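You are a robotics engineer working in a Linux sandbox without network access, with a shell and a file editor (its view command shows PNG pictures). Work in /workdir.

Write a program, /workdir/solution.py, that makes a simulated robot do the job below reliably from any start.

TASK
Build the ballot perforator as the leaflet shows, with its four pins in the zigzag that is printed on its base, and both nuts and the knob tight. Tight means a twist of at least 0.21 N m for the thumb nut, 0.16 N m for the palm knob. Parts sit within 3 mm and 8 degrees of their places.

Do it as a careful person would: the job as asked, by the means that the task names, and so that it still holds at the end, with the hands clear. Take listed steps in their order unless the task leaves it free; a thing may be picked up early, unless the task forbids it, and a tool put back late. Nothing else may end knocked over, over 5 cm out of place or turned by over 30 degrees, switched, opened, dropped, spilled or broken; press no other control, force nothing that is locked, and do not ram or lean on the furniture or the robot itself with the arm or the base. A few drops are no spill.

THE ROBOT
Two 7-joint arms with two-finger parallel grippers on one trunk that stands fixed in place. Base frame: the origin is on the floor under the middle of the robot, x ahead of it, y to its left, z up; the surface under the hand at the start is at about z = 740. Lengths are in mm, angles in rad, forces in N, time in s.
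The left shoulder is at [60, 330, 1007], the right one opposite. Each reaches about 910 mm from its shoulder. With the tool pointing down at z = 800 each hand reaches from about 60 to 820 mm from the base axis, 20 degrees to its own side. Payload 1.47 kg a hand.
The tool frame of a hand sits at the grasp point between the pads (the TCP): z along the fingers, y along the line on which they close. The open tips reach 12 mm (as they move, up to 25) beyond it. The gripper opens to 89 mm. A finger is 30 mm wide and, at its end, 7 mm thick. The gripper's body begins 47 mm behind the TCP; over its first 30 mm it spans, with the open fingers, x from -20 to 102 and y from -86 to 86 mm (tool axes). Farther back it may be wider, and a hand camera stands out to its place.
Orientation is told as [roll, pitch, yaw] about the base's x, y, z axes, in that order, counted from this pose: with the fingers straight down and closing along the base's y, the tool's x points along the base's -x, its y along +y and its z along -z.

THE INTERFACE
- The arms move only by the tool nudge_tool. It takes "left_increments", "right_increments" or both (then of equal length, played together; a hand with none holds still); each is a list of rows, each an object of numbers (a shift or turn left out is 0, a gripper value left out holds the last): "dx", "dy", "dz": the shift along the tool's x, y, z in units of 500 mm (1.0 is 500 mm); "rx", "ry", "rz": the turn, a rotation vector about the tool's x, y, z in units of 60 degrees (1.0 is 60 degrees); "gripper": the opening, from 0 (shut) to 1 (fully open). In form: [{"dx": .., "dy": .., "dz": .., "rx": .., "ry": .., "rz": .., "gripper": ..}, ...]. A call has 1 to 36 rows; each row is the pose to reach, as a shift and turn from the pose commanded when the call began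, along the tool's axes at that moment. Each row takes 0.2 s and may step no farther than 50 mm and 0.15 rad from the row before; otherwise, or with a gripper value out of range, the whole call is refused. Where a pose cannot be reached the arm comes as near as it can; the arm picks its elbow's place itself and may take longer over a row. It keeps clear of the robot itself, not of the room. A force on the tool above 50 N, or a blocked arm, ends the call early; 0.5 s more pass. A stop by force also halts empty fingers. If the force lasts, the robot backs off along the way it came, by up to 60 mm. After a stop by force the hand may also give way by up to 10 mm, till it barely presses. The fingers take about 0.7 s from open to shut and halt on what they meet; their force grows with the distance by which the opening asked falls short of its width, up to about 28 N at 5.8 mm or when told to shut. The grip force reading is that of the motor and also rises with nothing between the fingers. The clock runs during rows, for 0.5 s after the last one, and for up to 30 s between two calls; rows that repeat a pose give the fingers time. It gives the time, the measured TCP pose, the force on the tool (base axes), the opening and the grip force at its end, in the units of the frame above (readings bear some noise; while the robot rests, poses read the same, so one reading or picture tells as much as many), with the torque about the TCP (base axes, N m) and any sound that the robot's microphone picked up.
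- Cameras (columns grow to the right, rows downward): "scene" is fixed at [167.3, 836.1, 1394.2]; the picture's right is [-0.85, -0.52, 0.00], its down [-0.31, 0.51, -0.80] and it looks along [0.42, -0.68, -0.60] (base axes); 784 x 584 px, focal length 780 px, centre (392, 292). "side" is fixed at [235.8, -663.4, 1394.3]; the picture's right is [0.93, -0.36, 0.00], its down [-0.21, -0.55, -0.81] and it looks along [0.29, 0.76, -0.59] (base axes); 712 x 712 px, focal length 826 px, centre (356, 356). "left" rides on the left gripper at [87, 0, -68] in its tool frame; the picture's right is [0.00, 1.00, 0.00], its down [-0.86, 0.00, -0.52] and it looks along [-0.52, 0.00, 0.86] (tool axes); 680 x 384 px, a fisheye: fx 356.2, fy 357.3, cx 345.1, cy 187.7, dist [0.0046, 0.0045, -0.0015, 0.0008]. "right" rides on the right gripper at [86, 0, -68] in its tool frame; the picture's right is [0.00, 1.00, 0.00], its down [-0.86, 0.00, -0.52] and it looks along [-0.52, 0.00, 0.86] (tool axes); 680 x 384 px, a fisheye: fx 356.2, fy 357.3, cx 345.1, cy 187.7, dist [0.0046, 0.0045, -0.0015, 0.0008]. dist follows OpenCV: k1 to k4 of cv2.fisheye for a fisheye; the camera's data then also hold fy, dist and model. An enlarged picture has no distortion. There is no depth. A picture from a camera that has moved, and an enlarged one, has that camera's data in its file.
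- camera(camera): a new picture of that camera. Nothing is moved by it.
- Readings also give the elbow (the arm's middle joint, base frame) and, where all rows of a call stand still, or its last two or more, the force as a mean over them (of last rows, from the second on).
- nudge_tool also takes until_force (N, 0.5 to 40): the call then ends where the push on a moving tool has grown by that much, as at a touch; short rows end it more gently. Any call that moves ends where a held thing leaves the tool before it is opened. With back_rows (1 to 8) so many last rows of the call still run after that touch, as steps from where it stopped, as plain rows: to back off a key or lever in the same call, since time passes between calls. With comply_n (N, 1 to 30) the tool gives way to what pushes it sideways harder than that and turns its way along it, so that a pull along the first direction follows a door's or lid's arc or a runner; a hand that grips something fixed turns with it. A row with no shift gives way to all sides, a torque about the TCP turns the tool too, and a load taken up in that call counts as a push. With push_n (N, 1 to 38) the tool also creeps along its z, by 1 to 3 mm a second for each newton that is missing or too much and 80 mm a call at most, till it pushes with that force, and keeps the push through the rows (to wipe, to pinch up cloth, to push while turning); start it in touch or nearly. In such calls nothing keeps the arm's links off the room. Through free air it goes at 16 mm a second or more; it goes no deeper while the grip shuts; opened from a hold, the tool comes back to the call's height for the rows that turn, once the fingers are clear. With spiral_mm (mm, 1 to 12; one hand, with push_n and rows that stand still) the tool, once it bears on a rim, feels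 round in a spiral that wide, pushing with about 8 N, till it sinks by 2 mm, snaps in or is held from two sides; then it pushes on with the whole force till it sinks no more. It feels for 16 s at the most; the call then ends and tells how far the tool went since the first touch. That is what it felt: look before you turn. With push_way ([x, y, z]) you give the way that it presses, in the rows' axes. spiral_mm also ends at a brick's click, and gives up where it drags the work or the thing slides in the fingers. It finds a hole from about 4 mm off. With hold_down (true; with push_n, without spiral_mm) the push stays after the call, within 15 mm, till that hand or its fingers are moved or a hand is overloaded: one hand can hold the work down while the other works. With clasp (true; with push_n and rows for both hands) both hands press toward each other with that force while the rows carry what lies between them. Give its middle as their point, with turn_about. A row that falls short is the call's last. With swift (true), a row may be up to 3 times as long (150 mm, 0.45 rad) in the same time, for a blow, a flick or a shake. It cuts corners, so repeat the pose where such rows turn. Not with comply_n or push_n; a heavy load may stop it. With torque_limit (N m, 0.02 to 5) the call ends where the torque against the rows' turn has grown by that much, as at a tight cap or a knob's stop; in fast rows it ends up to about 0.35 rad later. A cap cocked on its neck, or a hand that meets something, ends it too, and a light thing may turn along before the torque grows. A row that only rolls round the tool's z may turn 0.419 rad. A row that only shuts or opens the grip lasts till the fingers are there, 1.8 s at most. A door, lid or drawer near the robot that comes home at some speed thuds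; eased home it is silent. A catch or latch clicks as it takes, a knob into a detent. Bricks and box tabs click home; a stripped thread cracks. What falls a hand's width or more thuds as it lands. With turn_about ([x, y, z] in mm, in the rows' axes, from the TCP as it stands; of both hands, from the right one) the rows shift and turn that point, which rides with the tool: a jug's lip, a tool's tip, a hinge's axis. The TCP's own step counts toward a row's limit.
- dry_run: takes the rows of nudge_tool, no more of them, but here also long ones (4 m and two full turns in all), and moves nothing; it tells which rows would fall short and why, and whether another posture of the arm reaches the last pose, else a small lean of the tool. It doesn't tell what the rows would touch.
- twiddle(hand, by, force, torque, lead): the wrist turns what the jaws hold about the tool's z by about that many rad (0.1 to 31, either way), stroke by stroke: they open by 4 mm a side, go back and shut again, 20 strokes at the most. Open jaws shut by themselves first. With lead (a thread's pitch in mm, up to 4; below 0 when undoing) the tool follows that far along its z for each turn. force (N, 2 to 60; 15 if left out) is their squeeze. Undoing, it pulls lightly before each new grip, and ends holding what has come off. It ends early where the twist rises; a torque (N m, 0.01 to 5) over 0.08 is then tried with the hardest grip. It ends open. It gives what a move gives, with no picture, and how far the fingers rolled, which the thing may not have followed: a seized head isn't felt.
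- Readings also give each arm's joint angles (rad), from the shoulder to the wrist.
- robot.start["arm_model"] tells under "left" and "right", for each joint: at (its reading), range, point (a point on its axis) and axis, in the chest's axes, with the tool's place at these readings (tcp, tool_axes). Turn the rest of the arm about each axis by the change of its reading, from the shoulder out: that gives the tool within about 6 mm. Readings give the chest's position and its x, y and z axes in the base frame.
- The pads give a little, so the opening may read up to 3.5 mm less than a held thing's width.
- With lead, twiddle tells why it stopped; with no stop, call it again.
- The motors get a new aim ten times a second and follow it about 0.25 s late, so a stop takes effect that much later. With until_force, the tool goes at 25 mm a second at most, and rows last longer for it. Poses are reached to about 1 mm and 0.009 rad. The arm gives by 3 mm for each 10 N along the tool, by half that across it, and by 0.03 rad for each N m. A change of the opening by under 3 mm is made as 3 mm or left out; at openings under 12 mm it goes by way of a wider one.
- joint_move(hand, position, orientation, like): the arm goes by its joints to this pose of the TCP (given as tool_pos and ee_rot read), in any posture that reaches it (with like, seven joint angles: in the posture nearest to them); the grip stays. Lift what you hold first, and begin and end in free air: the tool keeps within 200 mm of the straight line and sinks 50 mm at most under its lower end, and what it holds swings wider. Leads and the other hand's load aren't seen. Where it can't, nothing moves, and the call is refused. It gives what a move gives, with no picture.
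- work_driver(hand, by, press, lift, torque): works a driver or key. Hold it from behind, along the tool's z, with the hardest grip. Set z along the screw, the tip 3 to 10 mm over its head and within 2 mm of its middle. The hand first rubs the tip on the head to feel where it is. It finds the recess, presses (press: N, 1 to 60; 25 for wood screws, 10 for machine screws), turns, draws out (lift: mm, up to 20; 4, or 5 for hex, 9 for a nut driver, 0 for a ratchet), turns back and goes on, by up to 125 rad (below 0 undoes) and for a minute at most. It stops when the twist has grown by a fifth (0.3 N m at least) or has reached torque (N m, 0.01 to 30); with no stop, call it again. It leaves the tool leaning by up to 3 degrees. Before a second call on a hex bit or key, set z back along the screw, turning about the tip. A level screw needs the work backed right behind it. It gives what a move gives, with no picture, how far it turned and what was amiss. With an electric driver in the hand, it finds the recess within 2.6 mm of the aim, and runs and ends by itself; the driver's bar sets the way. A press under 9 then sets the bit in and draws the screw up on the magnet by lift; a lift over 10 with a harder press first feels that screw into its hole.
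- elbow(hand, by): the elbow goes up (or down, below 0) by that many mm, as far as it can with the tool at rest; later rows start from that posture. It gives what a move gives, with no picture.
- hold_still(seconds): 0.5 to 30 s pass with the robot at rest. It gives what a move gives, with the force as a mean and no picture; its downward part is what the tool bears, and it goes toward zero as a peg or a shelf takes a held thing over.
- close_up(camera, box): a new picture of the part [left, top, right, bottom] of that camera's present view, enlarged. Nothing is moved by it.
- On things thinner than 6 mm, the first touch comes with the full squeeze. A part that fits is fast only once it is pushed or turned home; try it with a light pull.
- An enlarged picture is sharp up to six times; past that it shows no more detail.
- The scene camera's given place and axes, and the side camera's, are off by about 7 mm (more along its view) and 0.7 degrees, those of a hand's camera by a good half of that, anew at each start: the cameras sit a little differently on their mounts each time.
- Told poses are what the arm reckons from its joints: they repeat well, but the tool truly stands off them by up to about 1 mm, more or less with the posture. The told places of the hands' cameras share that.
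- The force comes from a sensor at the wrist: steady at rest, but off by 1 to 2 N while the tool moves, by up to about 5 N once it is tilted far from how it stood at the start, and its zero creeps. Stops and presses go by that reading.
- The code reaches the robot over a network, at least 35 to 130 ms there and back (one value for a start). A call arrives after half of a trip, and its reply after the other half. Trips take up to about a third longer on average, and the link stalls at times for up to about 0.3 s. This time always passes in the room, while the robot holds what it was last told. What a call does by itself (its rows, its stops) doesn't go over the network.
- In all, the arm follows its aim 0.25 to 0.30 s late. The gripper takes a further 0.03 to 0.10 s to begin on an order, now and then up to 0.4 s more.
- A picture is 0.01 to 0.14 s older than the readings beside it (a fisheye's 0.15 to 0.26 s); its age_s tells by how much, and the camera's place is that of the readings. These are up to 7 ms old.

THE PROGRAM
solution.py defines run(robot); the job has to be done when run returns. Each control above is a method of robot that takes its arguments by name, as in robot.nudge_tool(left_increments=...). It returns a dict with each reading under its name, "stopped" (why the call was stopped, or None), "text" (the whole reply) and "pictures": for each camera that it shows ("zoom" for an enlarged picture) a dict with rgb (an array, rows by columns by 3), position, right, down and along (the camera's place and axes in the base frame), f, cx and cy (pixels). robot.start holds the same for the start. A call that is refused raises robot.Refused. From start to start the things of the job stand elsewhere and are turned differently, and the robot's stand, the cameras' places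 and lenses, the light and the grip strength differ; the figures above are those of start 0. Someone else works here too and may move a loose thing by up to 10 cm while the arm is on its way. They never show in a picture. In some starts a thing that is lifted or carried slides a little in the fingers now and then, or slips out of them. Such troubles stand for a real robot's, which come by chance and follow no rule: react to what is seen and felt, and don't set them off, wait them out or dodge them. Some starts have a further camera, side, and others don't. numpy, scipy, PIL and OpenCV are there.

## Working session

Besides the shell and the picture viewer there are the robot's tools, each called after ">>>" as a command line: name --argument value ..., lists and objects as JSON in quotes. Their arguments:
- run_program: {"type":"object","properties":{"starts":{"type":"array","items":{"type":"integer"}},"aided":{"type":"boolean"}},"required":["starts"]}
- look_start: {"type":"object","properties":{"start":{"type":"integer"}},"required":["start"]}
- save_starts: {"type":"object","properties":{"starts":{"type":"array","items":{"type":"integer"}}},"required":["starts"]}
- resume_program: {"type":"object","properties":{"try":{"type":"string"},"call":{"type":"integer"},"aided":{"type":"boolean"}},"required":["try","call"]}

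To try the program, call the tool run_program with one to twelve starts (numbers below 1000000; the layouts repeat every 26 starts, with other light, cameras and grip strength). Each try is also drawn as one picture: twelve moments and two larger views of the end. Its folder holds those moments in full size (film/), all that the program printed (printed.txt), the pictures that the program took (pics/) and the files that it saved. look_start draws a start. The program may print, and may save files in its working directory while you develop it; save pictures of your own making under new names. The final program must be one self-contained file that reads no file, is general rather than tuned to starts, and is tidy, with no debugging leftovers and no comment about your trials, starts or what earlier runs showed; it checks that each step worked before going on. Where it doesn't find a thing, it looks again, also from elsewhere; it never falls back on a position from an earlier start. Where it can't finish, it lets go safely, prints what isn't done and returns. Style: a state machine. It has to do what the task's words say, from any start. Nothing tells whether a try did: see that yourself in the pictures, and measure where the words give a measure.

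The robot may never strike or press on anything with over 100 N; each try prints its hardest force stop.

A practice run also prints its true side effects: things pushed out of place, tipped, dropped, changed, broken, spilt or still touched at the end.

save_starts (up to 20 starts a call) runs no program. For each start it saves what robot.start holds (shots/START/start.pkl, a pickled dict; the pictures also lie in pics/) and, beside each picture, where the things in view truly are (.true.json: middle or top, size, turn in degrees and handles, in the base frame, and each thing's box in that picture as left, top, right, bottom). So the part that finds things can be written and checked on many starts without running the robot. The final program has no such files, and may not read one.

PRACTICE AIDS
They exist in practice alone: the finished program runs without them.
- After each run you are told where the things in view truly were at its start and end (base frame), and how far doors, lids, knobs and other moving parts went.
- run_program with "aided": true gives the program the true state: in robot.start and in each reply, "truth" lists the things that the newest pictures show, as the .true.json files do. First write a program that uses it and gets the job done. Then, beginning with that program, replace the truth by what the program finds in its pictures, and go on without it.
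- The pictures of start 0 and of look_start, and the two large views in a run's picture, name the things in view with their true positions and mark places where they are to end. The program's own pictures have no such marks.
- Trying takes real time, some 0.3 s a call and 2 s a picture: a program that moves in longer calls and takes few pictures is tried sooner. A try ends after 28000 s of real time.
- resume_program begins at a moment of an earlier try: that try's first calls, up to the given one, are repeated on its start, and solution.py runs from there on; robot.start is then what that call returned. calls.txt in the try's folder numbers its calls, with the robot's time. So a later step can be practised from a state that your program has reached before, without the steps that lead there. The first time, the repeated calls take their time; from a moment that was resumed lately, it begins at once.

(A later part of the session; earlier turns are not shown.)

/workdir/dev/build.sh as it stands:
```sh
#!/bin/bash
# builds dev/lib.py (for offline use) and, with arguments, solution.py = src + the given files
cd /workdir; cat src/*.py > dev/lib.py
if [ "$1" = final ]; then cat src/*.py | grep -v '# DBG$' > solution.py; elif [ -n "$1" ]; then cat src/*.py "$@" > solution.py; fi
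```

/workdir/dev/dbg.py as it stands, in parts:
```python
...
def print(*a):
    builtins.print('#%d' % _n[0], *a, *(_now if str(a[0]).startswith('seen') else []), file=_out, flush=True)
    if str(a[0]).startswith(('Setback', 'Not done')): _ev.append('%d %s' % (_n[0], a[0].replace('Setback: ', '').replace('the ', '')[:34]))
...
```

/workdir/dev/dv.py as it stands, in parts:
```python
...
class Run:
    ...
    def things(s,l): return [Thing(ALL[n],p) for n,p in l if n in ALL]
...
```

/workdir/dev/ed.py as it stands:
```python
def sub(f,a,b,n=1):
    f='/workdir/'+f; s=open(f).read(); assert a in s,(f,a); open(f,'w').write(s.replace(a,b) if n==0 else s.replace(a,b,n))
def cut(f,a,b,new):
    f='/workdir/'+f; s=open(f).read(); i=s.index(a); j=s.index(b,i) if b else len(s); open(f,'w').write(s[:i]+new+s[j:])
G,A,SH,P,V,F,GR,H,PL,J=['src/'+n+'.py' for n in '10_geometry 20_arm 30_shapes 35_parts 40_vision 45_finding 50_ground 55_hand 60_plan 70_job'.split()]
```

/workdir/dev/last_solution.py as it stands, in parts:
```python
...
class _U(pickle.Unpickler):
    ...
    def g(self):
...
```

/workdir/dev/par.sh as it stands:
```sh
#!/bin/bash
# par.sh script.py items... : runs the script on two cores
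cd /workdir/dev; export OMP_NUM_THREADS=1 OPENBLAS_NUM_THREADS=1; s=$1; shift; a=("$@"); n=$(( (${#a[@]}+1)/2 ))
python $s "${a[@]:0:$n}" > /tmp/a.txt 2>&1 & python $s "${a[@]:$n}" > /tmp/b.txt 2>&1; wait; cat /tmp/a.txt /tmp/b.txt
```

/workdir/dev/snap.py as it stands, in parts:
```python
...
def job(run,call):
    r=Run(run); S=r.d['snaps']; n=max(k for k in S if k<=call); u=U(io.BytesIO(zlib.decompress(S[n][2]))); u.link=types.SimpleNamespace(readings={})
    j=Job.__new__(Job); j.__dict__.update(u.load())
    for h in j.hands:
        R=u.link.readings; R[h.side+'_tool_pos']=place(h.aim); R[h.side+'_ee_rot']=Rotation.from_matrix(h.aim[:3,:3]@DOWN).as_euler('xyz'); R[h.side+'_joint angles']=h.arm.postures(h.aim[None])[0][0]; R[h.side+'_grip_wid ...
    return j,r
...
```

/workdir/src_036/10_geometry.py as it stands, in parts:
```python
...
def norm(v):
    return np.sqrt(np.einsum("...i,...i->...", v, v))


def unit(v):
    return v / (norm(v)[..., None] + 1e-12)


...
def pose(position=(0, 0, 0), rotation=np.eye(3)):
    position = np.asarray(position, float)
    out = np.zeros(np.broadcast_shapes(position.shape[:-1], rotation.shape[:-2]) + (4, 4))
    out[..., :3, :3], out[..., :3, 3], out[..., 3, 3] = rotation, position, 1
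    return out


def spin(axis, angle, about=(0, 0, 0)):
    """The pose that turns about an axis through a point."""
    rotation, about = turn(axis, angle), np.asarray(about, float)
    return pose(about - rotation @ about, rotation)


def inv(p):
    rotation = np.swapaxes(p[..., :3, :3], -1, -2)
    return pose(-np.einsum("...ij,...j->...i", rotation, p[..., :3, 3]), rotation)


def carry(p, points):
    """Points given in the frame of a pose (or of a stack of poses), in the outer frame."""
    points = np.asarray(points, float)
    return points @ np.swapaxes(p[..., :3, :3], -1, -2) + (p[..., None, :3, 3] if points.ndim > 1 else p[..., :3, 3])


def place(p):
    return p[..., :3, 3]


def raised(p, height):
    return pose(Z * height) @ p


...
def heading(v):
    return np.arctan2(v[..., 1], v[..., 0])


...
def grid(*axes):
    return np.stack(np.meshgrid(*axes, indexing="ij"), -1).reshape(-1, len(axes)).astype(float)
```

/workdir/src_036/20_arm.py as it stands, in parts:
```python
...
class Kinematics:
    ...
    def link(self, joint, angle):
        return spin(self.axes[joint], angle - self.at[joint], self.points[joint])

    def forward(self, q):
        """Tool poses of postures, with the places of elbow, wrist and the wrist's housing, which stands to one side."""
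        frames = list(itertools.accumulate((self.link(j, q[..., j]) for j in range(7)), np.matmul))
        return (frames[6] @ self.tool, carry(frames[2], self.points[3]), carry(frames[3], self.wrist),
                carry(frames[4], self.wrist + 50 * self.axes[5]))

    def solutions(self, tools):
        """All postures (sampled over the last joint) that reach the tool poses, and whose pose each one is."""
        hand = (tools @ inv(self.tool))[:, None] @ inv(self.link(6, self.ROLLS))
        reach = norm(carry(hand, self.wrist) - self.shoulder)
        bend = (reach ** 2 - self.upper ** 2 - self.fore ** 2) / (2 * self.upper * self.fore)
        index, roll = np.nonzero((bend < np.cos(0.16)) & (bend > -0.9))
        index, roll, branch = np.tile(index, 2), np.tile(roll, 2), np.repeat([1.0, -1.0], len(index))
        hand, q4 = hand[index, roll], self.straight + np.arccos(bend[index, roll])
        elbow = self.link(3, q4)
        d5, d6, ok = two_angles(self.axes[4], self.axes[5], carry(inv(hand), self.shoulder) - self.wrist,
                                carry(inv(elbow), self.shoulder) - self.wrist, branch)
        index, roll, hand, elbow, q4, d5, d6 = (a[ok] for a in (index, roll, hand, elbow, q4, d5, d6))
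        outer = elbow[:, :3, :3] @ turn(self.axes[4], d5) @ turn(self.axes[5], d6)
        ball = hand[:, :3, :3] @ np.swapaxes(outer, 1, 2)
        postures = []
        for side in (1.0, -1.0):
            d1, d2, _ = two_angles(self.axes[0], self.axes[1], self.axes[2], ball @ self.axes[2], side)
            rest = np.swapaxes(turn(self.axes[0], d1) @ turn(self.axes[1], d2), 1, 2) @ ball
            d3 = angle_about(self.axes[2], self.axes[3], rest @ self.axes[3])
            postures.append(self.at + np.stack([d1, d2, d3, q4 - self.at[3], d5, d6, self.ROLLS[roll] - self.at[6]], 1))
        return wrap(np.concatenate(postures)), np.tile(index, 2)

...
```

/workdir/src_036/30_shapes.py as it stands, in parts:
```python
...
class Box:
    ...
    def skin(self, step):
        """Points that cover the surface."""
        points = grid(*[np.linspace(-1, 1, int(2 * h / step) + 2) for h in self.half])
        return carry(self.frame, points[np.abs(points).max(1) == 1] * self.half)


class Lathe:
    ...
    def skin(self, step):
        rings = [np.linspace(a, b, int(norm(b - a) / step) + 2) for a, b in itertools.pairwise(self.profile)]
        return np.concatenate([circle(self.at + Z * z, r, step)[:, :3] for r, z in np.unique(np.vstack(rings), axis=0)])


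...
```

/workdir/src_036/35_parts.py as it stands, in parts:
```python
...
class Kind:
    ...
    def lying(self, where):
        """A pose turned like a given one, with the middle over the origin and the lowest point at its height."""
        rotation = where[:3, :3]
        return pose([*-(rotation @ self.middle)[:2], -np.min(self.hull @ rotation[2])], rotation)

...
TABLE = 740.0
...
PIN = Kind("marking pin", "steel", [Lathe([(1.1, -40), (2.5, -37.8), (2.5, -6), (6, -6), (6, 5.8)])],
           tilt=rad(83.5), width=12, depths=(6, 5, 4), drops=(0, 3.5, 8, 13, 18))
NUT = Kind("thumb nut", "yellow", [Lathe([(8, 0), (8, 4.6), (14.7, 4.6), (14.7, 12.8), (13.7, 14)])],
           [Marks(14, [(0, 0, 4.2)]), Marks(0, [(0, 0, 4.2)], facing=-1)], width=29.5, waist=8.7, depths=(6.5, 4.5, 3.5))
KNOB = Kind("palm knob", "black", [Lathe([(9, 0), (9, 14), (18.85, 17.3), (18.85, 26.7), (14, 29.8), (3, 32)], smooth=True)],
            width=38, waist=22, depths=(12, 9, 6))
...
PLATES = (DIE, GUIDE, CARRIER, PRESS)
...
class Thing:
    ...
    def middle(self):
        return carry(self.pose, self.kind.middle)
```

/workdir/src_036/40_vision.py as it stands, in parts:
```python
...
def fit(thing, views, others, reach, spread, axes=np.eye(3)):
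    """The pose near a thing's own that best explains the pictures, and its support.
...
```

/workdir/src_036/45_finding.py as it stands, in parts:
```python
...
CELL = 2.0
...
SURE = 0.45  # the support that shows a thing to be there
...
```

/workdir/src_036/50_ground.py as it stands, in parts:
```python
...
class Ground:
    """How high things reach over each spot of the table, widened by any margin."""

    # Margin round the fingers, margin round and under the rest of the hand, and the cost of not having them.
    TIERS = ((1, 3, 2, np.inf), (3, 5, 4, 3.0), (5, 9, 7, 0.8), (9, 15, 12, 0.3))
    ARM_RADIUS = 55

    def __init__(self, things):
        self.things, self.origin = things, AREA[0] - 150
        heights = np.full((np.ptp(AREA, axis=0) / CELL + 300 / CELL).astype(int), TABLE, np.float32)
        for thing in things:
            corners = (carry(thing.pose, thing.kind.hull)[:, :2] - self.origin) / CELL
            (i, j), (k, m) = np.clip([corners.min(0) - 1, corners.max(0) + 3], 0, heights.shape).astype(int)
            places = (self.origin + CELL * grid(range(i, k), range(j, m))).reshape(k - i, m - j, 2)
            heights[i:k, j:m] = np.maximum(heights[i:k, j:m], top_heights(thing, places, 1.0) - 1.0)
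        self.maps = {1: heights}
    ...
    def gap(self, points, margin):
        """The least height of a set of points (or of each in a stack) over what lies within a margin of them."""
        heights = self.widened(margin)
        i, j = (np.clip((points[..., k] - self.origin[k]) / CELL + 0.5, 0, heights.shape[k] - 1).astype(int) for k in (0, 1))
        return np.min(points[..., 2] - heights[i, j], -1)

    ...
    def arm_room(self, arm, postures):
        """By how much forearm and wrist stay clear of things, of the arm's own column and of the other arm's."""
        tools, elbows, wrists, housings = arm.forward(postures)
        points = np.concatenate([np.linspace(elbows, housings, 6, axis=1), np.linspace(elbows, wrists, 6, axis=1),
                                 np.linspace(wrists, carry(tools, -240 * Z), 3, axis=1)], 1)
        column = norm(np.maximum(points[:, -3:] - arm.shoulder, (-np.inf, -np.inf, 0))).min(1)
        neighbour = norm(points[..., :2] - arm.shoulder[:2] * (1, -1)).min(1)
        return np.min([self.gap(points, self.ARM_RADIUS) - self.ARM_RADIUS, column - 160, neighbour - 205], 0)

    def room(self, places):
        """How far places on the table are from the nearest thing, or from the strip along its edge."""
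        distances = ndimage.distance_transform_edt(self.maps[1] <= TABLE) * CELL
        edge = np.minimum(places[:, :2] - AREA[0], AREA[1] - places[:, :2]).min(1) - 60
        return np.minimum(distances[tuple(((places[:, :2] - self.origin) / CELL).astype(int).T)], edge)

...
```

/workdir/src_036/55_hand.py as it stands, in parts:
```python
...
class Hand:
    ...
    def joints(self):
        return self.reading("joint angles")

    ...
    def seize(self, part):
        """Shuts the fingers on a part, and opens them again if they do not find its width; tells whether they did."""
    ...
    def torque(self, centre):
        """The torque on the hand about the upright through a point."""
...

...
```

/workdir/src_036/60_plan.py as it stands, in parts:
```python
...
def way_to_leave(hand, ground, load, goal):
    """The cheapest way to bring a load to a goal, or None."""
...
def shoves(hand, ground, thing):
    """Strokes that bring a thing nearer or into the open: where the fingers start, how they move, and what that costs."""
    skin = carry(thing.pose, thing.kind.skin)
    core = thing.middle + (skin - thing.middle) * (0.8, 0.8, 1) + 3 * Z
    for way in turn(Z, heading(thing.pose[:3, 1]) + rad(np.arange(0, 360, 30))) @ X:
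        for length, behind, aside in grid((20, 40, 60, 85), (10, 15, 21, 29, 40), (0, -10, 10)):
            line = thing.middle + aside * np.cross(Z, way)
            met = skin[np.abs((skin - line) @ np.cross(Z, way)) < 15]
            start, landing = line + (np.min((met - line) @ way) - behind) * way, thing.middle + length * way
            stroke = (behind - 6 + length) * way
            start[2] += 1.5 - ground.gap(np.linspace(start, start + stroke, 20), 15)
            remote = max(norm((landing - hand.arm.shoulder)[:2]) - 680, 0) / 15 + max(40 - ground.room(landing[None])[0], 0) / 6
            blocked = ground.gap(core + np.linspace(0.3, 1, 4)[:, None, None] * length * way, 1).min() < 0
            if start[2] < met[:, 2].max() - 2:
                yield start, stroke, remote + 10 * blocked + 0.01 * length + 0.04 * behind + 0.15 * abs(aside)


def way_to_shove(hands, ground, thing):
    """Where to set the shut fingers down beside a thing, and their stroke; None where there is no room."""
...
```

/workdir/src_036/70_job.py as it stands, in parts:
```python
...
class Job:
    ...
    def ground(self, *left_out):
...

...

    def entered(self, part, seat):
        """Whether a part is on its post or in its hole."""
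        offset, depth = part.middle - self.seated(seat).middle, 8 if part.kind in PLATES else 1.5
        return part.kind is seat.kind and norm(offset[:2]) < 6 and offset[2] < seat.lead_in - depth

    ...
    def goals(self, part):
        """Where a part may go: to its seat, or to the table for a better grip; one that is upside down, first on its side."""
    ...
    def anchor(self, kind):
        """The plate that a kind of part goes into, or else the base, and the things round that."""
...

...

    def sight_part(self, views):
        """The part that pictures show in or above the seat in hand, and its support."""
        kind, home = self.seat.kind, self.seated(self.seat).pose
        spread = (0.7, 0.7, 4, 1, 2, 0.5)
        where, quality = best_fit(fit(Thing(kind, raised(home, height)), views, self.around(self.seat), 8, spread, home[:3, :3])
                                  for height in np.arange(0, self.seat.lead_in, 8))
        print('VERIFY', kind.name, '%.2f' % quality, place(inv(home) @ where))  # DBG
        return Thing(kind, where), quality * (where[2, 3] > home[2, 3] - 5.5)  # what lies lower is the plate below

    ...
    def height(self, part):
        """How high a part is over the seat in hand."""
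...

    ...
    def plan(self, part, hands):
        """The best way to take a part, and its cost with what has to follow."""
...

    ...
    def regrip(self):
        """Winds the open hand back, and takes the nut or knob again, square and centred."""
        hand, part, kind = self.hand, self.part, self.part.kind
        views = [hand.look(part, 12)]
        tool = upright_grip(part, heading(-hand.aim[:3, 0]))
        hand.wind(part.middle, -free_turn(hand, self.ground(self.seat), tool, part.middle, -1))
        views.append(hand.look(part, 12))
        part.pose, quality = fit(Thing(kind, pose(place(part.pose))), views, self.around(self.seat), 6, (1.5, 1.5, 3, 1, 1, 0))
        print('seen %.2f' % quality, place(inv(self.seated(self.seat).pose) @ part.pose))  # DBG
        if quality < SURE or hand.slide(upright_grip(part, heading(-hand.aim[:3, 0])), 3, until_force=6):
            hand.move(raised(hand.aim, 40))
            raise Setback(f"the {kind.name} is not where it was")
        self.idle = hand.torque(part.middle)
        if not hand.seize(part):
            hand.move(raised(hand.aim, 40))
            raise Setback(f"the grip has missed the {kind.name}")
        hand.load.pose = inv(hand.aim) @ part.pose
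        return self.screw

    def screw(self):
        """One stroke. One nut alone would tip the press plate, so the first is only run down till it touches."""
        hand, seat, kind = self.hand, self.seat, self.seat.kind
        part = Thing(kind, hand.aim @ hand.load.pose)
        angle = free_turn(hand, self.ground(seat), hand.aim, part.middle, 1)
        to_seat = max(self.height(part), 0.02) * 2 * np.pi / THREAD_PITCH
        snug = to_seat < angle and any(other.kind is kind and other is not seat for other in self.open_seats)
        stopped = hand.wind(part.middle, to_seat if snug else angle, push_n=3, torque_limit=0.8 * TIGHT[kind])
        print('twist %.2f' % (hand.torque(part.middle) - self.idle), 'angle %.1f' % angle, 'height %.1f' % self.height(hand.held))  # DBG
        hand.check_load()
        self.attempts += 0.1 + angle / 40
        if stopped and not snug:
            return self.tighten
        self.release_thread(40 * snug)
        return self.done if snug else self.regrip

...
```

View /workdir/v/a.png

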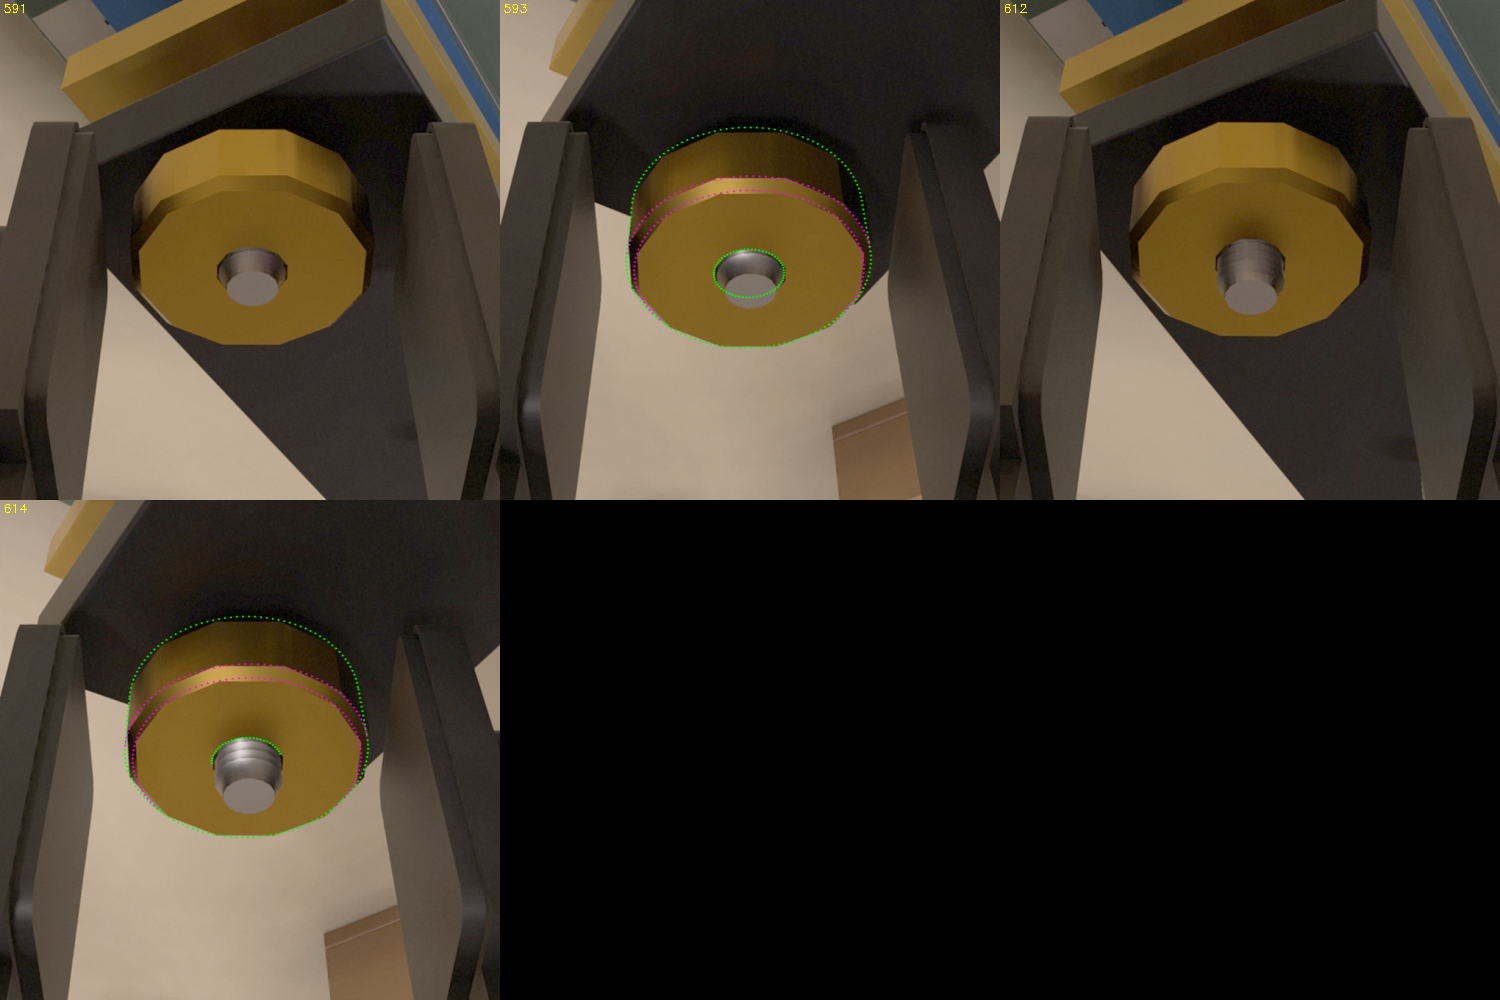

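```bash
cd /workdir/dev; cat > tmp.py <<'E'
from ed import *
sub(J,'''    def sight_part(self, views):''','''    def sight_level(self, part, views):
        """Measures how high the press plate lies under a nut, as the arm's own heights vary with its posture."""
        plate, others = self.anchor(KNOB)
        where, quality = fit(plate, views, [*others, part], 6, (1.5, 1.5, 2.5, 0, 0, 0.5))
        print('level %.2f %.1f' % (quality, where[2, 3] - plate.pose[2, 3]))  # DBG
        if quality > SURE:
            self.base.pose = raised(self.base.pose, where[2, 3] - plate.pose[2, 3])

    def sight_part(self, views):''')
sub(J,'''    def entered(self''','''    def first_nut(self):
        """Whether the seat in hand is that of a nut, and the other nut is not yet on."""
        return self.seat.kind is NUT and sum(seat.kind is NUT for seat in self.open_seats) == 2

    def entered(self''')
sub(J,'''        self.idle = hand.torque(part.middle)
        if not hand.seize(part):''','''        if self.first_nut():
            self.sight_level(part, views)
        self.idle = hand.torque(part.middle)
        if not hand.seize(part):''')
sub(J,"max(self.height(part), 0.02) * 2","max(self.height(part) - 0.5, 0.02) * 2")
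sub(J,"any(other.kind is kind and other is not seat for other in self.open_seats)","self.first_nut()")
sub(J,"so the first is only run down till it touches.","so the first is only run down till it nearly touches.")
E
python tmp.py; bash build.sh; cat > tmp.py <<'E'
from snap import *
j,r=job('036_start21016',413); h=j.hand; g=j.ground()
print('planned',j.leave.joints,j.leave.cost, j.leave.tool.round(2), 'drop',j.drop)
for q in ([0.737,1.34,0.504,1.26,0.62,-1.264,-0.73],[0.667,1.084,0.604,1.405,0.737,-1.229,-0.881],[0.93,0.98,0.16,1.46,0.93,-1.06,-0.65],j.leave.joints):
    q=np.array([q]); T,E,W,Hs=h.arm.forward(q); print(place(T)[0],'elbow',E[0],'wrist',W[0],'housing',Hs[0],'room',g.arm_room(h.arm,q))
print([(t.kind.name,t.middle.round().tolist()) for t in j.things])
print(h.arm.points, h.arm.axes, h.arm.at)
E
python tmp.py; cd ..; grep -h "TOUCH" runs/0[23]*/log.txt | cut -c1-80 | head; grep -l TOUCH runs/0[23]*/log.txt
```

```text
planned [ 0.97  1.26  0.1   1.31  0.86 -1.1  -0.5 ] 4.040179631368701 [[  0.12   0.25   0.96 594.46]
 [  0.04  -0.97   0.25 167.86]
 [  0.99   0.01  -0.12 838.51]
 [  0.     0.     0.     1.  ]] drop 12.99998692805866
[593.39 167.46 840.49] elbow [ 261.79 -112.67 1029.03] wrist [337.26 152.94 812.08] housing [331.5  190.03 845.12] room [17.08]
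[594.75 167.37 948.25] elbow [ 260.72 -134.06 1105.64] wrist [337.27 161.05 931.38] housing [333.98 193.23 969.5 ] room [101.48]
[595.45 166.16 948.25] elbow [ 215.89 -106.99 1126.92] wrist [339.72 147.33 918.81] housing [333.38 186.99 948.59] room [103.79]
[594.47 167.85 838.5 ] elbow [ 222.88  -84.41 1046.93] wrist [340.5  138.83 802.71] housing [332.24 182.15 826.27] room [7.71]
[('leaflet', [895.0, 186.0, 873.0]), ('base', [596.0, 139.0, 792.0]), ('press plate', [583.0, -208.0, 757.0]), ('pin block', [731.0, 139.0, 756.0]), ('plate rest', [623.0, -106.0, 746.0]), ('plate rest', [636.0, 436.0, 746.0]), ('palm knob', [678.0, -285.0, 757.0]), ('thumb nut', [761.0, 13.0, 748.0]), ('thumb nut', [832.0, -244.0, 747.0])]
[[  59.77 -330.12 1006.8 ]
 [  59.77 -330.12 1006.8 ]
 [  63.37 -328.13 1299.8 ]
 [ 107.08 -298.94 1299.  ]
 [ 394.96 -106.66 1240.1 ]
 [ 394.96 -106.66 1240.1 ]
 [ 458.07  -64.38 1143.2 ]] [[ 0.    0.    1.  ]
 [-0.49  0.87  0.  ]
 [ 0.01  0.01  1.  ]
 [-0.56  0.83  0.  ]
 [ 0.77  0.51 -0.38]
 [-0.56  0.83  0.  ]
 [ 0.    0.   -1.  ]] [ 0.51  0.01  0.08  1.95 -0.    1.18 -2.55]
#416 TOUCH joints [0.737, 1.34, 0.504, 1.26, 0.62, -1.264, -0.73]
#417 TOUCH joints [0.737, 1.34, 0.504, 1.258, 0.62, -1.264, -0.73]
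#418 TOUCH joints [0.735, 1.337, 0.504, 1.269, 0.614, -1.257, -0.728]
#419 TOUCH joints [0.688, 1.183, 0.562, 1.379, 0.667, -1.251, -0.803]
runs/036_start21016/log.txt
```

```bash
cd /workdir/dev; cat t_pins.py; cat > t_room.py <<'E'
"""re-plan every logged pin pick; cost and wrist room"""
from snap import *
out=[]
for d in [d for p in sys.argv[1:] for d in sorted(glob.glob(f'/workdir/runs/{p}_*'))]:
    name=os.path.basename(d); L=open(d+'/log.txt').read().split('\n')
    n=next((int(l.split()[0][1:]) for l in L if 'PART marking' in l),None)
    if not n: continue
    j,r=job(name,n+12); h=j.hand
    if h.load: continue_=h.load; h.load=None; j.things.append(j.part)
    C=[]
    for p in [t for t in j.things if t.kind is PIN]:
        take,cost=j.plan(p,j.hands)
        if not take: C.append('none'); continue
        w=way_to_leave(take.hand,j.ground(p),Thing(PIN,inv(take.tool)@p.pose),j.goals(p)[0])
        if w and take.cost+w.cost<cost+2.5:
            T,E,W,Hs=take.hand.arm.forward(w.joints[None])[:4]; Hs=np.reshape(Hs,(-1,3))[0]; low=W[0,2]-abs(Hs[2]-W[0,2])-740
            C.append('%.0f/%d'%(cost,low))
        else: C.append('%.0fR'%cost)
    print(name[9:],*C,end=' | ',flush=True)
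print()
E
timeout 570 bash par.sh t_room.py 027 028 032 036
```

```text
"""which parts have no grip, and what raking does"""
from ld import *; import mock,time
def plot(T,marks,s):
    g=Ground(T); h=g.maps[1]; im=cv2.applyColorMap(np.clip((h-740)*5,0,255).astype(np.uint8),cv2.COLORMAP_VIRIDIS); im=cv2.resize(im,None,fx=2,fy=2,interpolation=0)
    px=lambda p:tuple(np.rint((p[:2]-g.origin)[::-1]).astype(int).tolist())
    for a,b in marks: cv2.arrowedLine(im,px(a),px(b),(0,0,255),1); cv2.circle(im,px(a),4,(255,255,255))
    im=im[::-1,::-1][230:700,330:930]; cv2.imwrite(f'/tmp/m{s}.png',im)
if __name__=='__main__':
  for s in map(int,sys.argv[1:]):
    m=mock.Mock(s); hands=list(m.H.values()); T=[t for t in m.T if t.kind not in (DIE,GUIDE,CARRIER,SLEEVE)]; B=[t for t in T if t.kind is BASE][0]; T.append(Thing(CARRIER,raised(B.pose,58))); marks=[]; T0=[Thing(t.kind,t.pose) for t in T]
    pins=[t for t in T if t.kind is PIN]; cost={}
    for t in pins: w=ways_to_take(hands,Ground([o for o in T if o is not t]),t); cost[t]=w[0].cost if w else 99
    for t in sorted(pins,key=cost.get):
        T.remove(t); g=Ground(T)
        for k in range(4):
            w=ways_to_take(hands,g,t) if cost[t]>4 else 1
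            if w:
                if cost[t]>4: print(s,'take',t.middle,'%.1f'%w[0].cost)
                break
            p=min([p for h in hands for p in ways_to_shove(h,g,t)],key=lambda p:p[0].cost,default=None); print(s,'rake',t.middle,np.degrees(heading(t.pose[:3,2])).round(),p and ('%.1f'%p[0].cost,p[0].hand.side,p[1]))
            if not p: marks.append((t.middle,t.middle)); break
            marks.append((t.middle,t.middle+p[1]-8*unit(p[1]))); t.pose=pose(p[1]-8*unit(p[1]))@t.pose
    if marks: plot(T0,marks,s)
15 2/144 2/141 2/144 2/144 | 16 6R 2/160 1/140 1/140 | 17 2/152 11/258 none 2/135 | 18 4/144 2/160 none 1/160 | 19 2/161 2/143 3/161 2/123 | 23 4/149 6/303 3/152 2/171 | 24 5/128 4R 3/159 3/157 | 25 2/125 1/147 1/148 1/147 | 18 2/131 7R 2/131 1/138 | 28 5R 3/144 3/146 1/153 | 29 none 1/151 1/151 1/151 | 32 2/159 2/189 1/152 1/152 | 36 10R 5R 7R 3/133 | 37 4/141 2/181 2/148 2/181 | 43 2/152 none 8/177 2/135 | 51 1/147 1/148 2/125 1/147 | 
10012 5R 3/145 3/148 1/153 | 11011 6R 1/152 9/150 1/152 | 11012 1/152 3/168 3/161 1/152 | 11013 2/140 2/163 2/163 | 11019 1/152 4/110 3/156 1/152 | 11020 2/152 3/147 4/148 2/147 | 11022 7R 3/133 4R 2/156 | 11023 1/147 2/126 1/147 1/147 | 20021 6R 3/182 none 1/140 | 21009 6R 3/181 8/296 1/139 | 21012 2/148 1/148 3/152 1/148 | 21014 2/152 1/148 2/163 1/148 | 21016 2/153 3/145 3/153 2/136 | 21019 4/131 3/181 2/148 2/181 | 21021 6R 8R 2/152 1/118 | 
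```

```bash
cd /workdir/dev; cat /tmp/a.txt /tmp/b.txt | tr '|' '\n' > /tmp/before.txt; cat > tmp.py <<'E'
from ed import *
cut(A,'''        """Tool poses of postures, with''','''    def solutions''','''        """Tool poses of postures, with the places of elbow and wrist, and the wrist's axis."""
        frames = list(itertools.accumulate((self.link(j, q[..., j]) for j in range(7)), np.matmul))
        return (frames[6] @ self.tool, carry(frames[2], self.points[3]), carry(frames[3], self.wrist),
                frames[4][..., :3, :3] @ self.axes[5])

''')
cut(GR,'''        tools, elbows, wrists, housings''','''        column = ''','''        tools, elbows, wrists, axes = arm.forward(postures)
        points = np.concatenate([*(np.linspace(elbows, wrists + bulge * axes, 6, axis=1) for bulge in (-50, 50)),
                                 np.linspace(wrists, carry(tools, -240 * Z), 3, axis=1)], 1)
''')
sub(GR,"self.gap(points, self.ARM_RADIUS) - self.ARM_RADIUS,","self.gap(points, self.ARM_RADIUS) - self.ARM_RADIUS - self.SAG,")
sub(GR,"    ARM_RADIUS = 55\n","    ARM_RADIUS = 55\n    SAG = 15  # the arm picks its elbow's place itself, and may hang lower than planned\n")
E
python tmp.py; bash build.sh; sed -i 's/low=W\[0,2\]-abs(Hs\[2\]-W\[0,2\])-740/low=W[0,2]-50*abs(Hs[2])-740/' t_room.py;  timeout 570 bash par.sh t_room.py 027 028 032 036 | tr '|' '\n' > /tmp/after.txt; diff /tmp/before.txt /tmp/after.txt | grep '^[<>]'
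```

```text
< 15 2/144 2/141 2/144 2/144 
<  16 6R 2/160 1/140 1/140 
<  17 2/152 11/258 none 2/135 
<  18 4/144 2/160 none 1/160 
<  19 2/161 2/143 3/161 2/123 
<  23 4/149 6/303 3/152 2/171 
<  24 5/128 4R 3/159 3/157 
<  25 2/125 1/147 1/148 1/147 
<  18 2/131 7R 2/131 1/138 
<  28 5R 3/144 3/146 1/153 
<  29 none 1/151 1/151 1/151 
<  32 2/159 2/189 1/152 1/152 
<  36 10R 5R 7R 3/133 
<  37 4/141 2/181 2/148 2/181 
<  43 2/152 none 8/177 2/135 
<  51 1/147 1/148 2/125 1/147 
> 15 3/155 3/141 2/179 2/178 
>  16 6R 3/139 2/140 1/140 
>  17 3/152 11/258 none 2/121 
>  18 4/164 2/160 none 2/160 
>  19 3/135 2/143 3/141 2/120 
>  23 5/149 6/303 3/152 2/171 
>  24 6/128 4R 4/134 3/136 
>  25 3/152 2/147 2/148 2/147 
>  18 3/151 7R 3/151 2/143 
>  28 5R 3/134 4/133 2/153 
>  29 none 2/151 2/151 1/151 
>  32 3/168 2/189 1/152 1/152 
>  36 10R 5R 7R 3/153 
>  37 4/141 2/181 3/182 2/181 
>  43 3/152 none 8/177 2/121 
>  51 2/147 2/148 2/151 2/147 
< 10012 5R 3/145 3/148 1/153 
> 10012 5R 3/157 4/160 1/153 
<  11012 1/152 3/168 3/161 1/152 
<  11013 2/140 2/163 2/163 
<  11019 1/152 4/110 3/156 1/152 
<  11020 2/152 3/147 4/148 2/147 
<  11022 7R 3/133 4R 2/156 
<  11023 1/147 2/126 1/147 1/147 
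<  20021 6R 3/182 none 1/140 
<  21009 6R 3/181 8/296 1/139 
>  11012 2/147 3/168 3/189 2/147 
>  11013 2/168 2/168 2/168 
>  11019 2/134 4/114 3/156 2/134 
>  11020 2/134 3/194 4/148 2/147 
>  11022 7R 4/133 4R 3/135 
>  11023 2/147 2/152 2/147 2/147 
>  20021 6R 3/182 none 1/155 
>  21009 6R 3/181 8/296 2/156 
<  21014 2/152 1/148 2/163 1/148 
<  21016 2/153 3/145 3/153 2/136 
<  21019 4/131 3/181 2/148 2/181 
<  21021 6R 8R 2/152 1/118 
>  21014 2/152 2/148 2/168 1/148 
>  21016 2/153 3/121 3/153 2/121 
>  21019 4/131 3/181 3/181 2/181 
>  21021 6R 8R 2/152 2/152 
```

```bash
cd /workdir/dev; cat > tmp.py <<'E'
from ed import *
sub(GR,"self.gap(points, self.ARM_RADIUS) - self.ARM_RADIUS - self.SAG,","self.gap(points, self.ARM_RADIUS) - self.ARM_RADIUS,")
sub(GR,"np.linspace(elbows, wrists + bulge * axes, 6, axis=1) for bulge in (-50, 50))","np.linspace(elbows, wrists + bulge * axes - self.SAG * Z, 6, axis=1) for bulge in (-50, 50))")
E
python tmp.py; bash build.sh; timeout 570 bash par.sh t_room.py 027 028 032 036 | tr '|' '\n' > /tmp/after.txt; diff /tmp/before.txt /tmp/after.txt | grep '^[<>]' | tr '\n' ' '; cd ..; grep -E "SHOVE" runs/036_start21005/log.txt | cut -c1-120 | head -4; python dev/dv.py 036_start21005 162 221
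```

```text
<  25 2/125 1/147 1/148 1/147  >  25 2/135 1/147 1/148 1/147  <  51 1/147 1/148 2/125 1/147  >  51 1/147 1/148 2/135 1/147  <  11019 1/152 4/110 3/156 1/152  >  11019 1/152 4/114 3/156 1/152  <  11023 1/147 2/126 1/147 1/147  >  11023 1/147 2/136 1/147 1/147  <  21021 6R 8R 2/152 1/118  >  21021 6R 8R 2/152 1/152  #162 SHOVE die plate [701.29 191.88 754.64] 5.300982396455499 [-4.18 34.75  0.  ]
#221 SHOVE die plate [704.61 213.85 743.64] 3.6077341151128146 [-3.52 28.79  0.  ]
#280 SHOVE die plate [701.64 234.76 743.59] 3.462353518480625 [  3.46 -28.79   0.  ]
#339 SHOVE die plate [704.58 213.31 743.77] 3.6078894682728886 [-3.44 28.79  0.  ]
```

View /workdir/v/a.png

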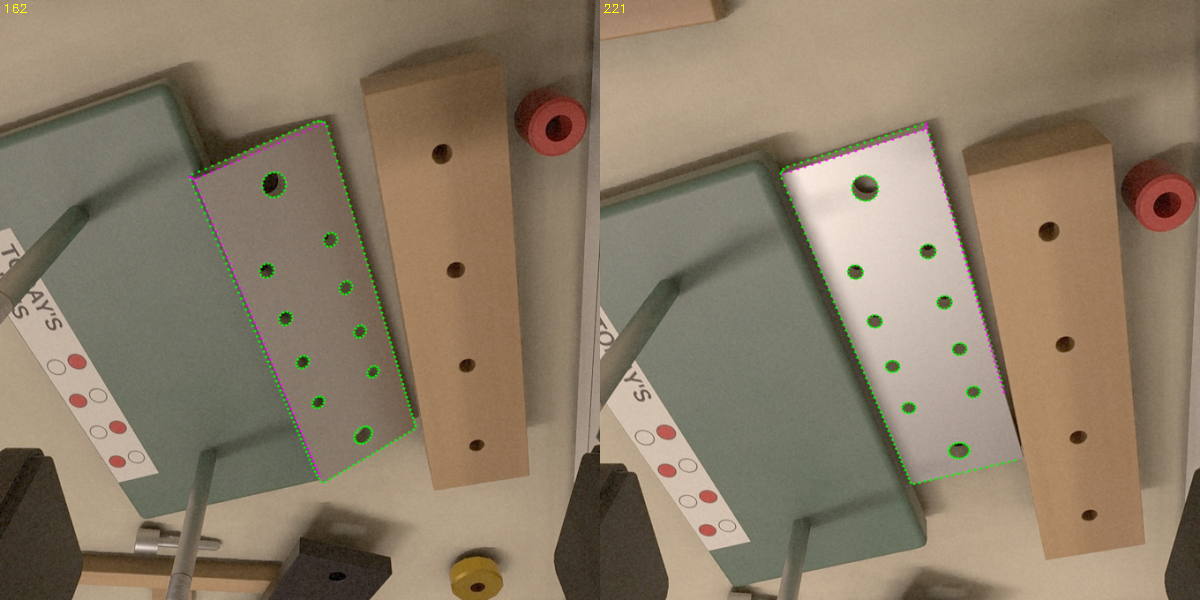

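```bash
cd /workdir/dev; cat > t_shove2.py <<'E'
"""from each run's first SHOVE per part: repeat planned shoves till a grip exists"""
from snap import *
import re,time
for d in [d for p in sys.argv[1:] for d in sorted(glob.glob(f'/workdir/runs/{p}_*'))]:
    name=os.path.basename(d); seen=set()
    for l in open(d+'/log.txt'):
        m=re.match(r'#(\d+) SHOVE (.*?) \[(.*?)\]',l)
        if not m or m[2] in seen: continue
        seen.add(m[2]); j,r=job(name,int(m[1])-1); p=j.part; out=[]; t0=time.time()
        for k in range(4):
            plan=way_to_shove(j.hands,j.ground(p),p)
            if not plan: out.append('NONE'); break
            w,s=plan; skin=carry(p.pose,p.kind.skin); u=unit(s); tip=carry(w.tool,25*Z); met=skin[np.abs((skin-tip)@np.cross(Z,u))<15]; L=norm(s)-(((met-tip)@u).min()-6)
            p.pose=pose(L*u)@p.pose; out.append('%.0f@%.0f/%.1f'%(L,np.degrees(heading(u)),w.cost))
            if p.kind in PLATES: p.pose=pose((*p.middle[:2],740))@p.kind.lying(spin(Z,heading(p.pose[:3,0])))
            if j.plan(p,j.hands)[0]: out.append('ok'); break
        print(name[:3],name[9:],m[2][-9:],*out,'%.0fs'%(time.time()-t0),flush=True)
E
timeout 280 bash par.sh t_shove2.py 027 028 032 036; cat > tmp.py <<'E'
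from ed import *
sub(PL,"grid((20, 40, 60, 85), (10,","grid((20, 40, 60, 85, 115), (10,")
sub(PL,'''            remote = max(norm((landing - hand.arm.shoulder)[:2]) - 680, 0) / 15 + max(40 - ground.room(landing[None])[0], 0) / 6
''','''            remote = max(norm((landing - hand.arm.shoulder)[:2]) - 680, 0) / 15
            room = ground.room(landing[None])[0]
            cramped = max(48 - room, 0) / 3 if thing.kind in PLATES else max(40 - room, 0) / 6
''')
sub(PL,"remote + 10 * blocked","remote + cramped + 10 * blocked")
sub(GR,'''    def room(self, places):
        """How far places on the table are from the nearest thing, or from the strip along its edge."""
        distances = ndimage.distance_transform_edt(self.maps[1] <= TABLE) * CELL
''','''    @functools.cached_property
    def distances(self):
        return ndimage.distance_transform_edt(self.maps[1] <= TABLE) * CELL

    def room(self, places):
        """How far places on the table are from the nearest thing, or from the strip along its edge."""
''')
sub(GR,"np.minimum(distances[tuple","np.minimum(self.distances[tuple")
E
python tmp.py; bash build.sh; echo; timeout 280 bash par.sh t_shove2.py 027 028 032 036
```

```text
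027 16 pin plate NONE 18s
027 18 rking pin 59@-132/10.3 ok 19s
028 18 er sleeve NONE 18s
028 29 rking pin 85@47/4.7 ok 17s
Traceback (most recent call last):
  File "/workdir/dev/t_shove2.py", line 11, in <module>
    plan=way_to_shove(j.hands,j.ground(p),p)
  File "/workdir/dev/lib.py", line 1420, in way_to_shove
    best, crowded = None, Ground([*ground.things, thing])
                          ~~~~~~^^^^^^^^^^^^^^^^^^^^^^^^^
  File "/workdir/dev/lib.py", line 917, in __init__
    corners = (carry(thing.pose, thing.kind.hull)[:, :2] - self.origin) / CELL
                     ^^^^^^^^^^
AttributeError: 'NoneType' object has no attribute 'pose'
036 21005 die plate NONE 18s
036 21016 ess plate 20@-120/17.4 NONE 31s
036 21021 ess plate 85@133/13.0 20@-137/2.4 20@-137/2.5 85@-137/2.4 ok 53s

027 16 pin plate NONE 0s
027 18 rking pin 59@-132/10.3 ok 2s
028 18 er sleeve NONE 0s
028 29 rking pin 85@47/4.7 ok 2s
Traceback (most recent call last):
  File "/workdir/dev/t_shove2.py", line 11, in <module>
    plan=way_to_shove(j.hands,j.ground(p),p)
  File "/workdir/dev/lib.py", line 1425, in way_to_shove
    best, crowded = None, Ground([*ground.things, thing])
                          ~~~~~~^^^^^^^^^^^^^^^^^^^^^^^^^
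  File "/workdir/dev/lib.py", line 917, in __init__
    corners = (carry(thing.pose, thing.kind.hull)[:, :2] - self.origin) / CELL
                     ^^^^^^^^^^
AttributeError: 'NoneType' object has no attribute 'pose'
036 21005 die plate NONE 0s
036 21016 ess plate 20@-120/26.7 NONE 1s
036 21021 ess plate 115@163/11.9 ok 2s
```

```bash
cd /workdir/dev; sed -i 's/j,r=job(name,int(m\[1\])-1)/j,r=job(name,int(m[1])+20)/' t_shove2.py; timeout 280 bash par.sh t_shove2.py 027 028 032 036; grep -h SHOVE ../runs/0{27,28,32}*/log.txt | cut -c1-110
```

```text
027 16 pin plate 115@16/5.5 ok 1s
027 18 rking pin 60@-29/8.7 59@-149/6.4 ok 2s
028 18 er sleeve 60@94/12.8 85@124/3.1 ok 2s
028 29 rking pin 114@174/6.3 ok 1s
028 36 die plate 85@-149/2.1 ok 1s
028 36 ide plate 84@172/4.4 ok 1s
028 37 pin plate 115@96/8.2 ok 1s
036 21005 die plate 20@97/11.3 60@-83/21.4 60@-83/20.9 20@-83/21.7 2s
036 21016 ess plate 115@-88/7.1 ok 1s
036 21021 ess plate 40@-111/2.2 ok 1s
#158 SHOVE pin plate [492.3  -36.03 743.97] 3.3911549804649392 [-33.58  -9.87   0.  ]
#222 SHOVE pin plate [471.28 -41.2  744.05] 3.2205099738933947 [-95.8  -28.69   0.  ]
#747 SHOVE marking pin [ 796.35 -256.19  745.65] 8.736453470661901 [ 55.75 -31.42   0.  ]
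#909 SHOVE marking pin [547.76 122.64 756.58] 18.128640401381013 [-3.76 88.92  0.  ]
#284 SHOVE buffer sleeve [550.73 169.81 749.98] 12.762569658955446 [-5.22 74.82  0.  ]
#350 SHOVE buffer sleeve [540.36 235.3  749.77] 3.1502244999485742 [-42.19  62.01   0.  ]
#286 SHOVE marking pin [830.94 -66.37 745.63] 7.604459172947912 [-52.75 -71.68   0.  ]
#65 SHOVE die plate [596.6  428.89 747.84] 2.078175720890967 [-86.   -51.04   0.  ]
#160 SHOVE guide plate [827.08 478.73 745.39] 4.067990698704716 [-92.96 -36.86   0.  ]
#339 SHOVE pin plate [420.66 185.21 743.25] 3.39258776519397 [-3.5  34.82  0.  ]
#399 SHOVE pin plate [417.67 206.11 744.11] 3.091903604581746 [-3.34 34.84  0.  ]
#460 SHOVE pin plate [415.93 227.14 744.35] 3.249578534180351 [-8.93 99.6   0.  ]
```

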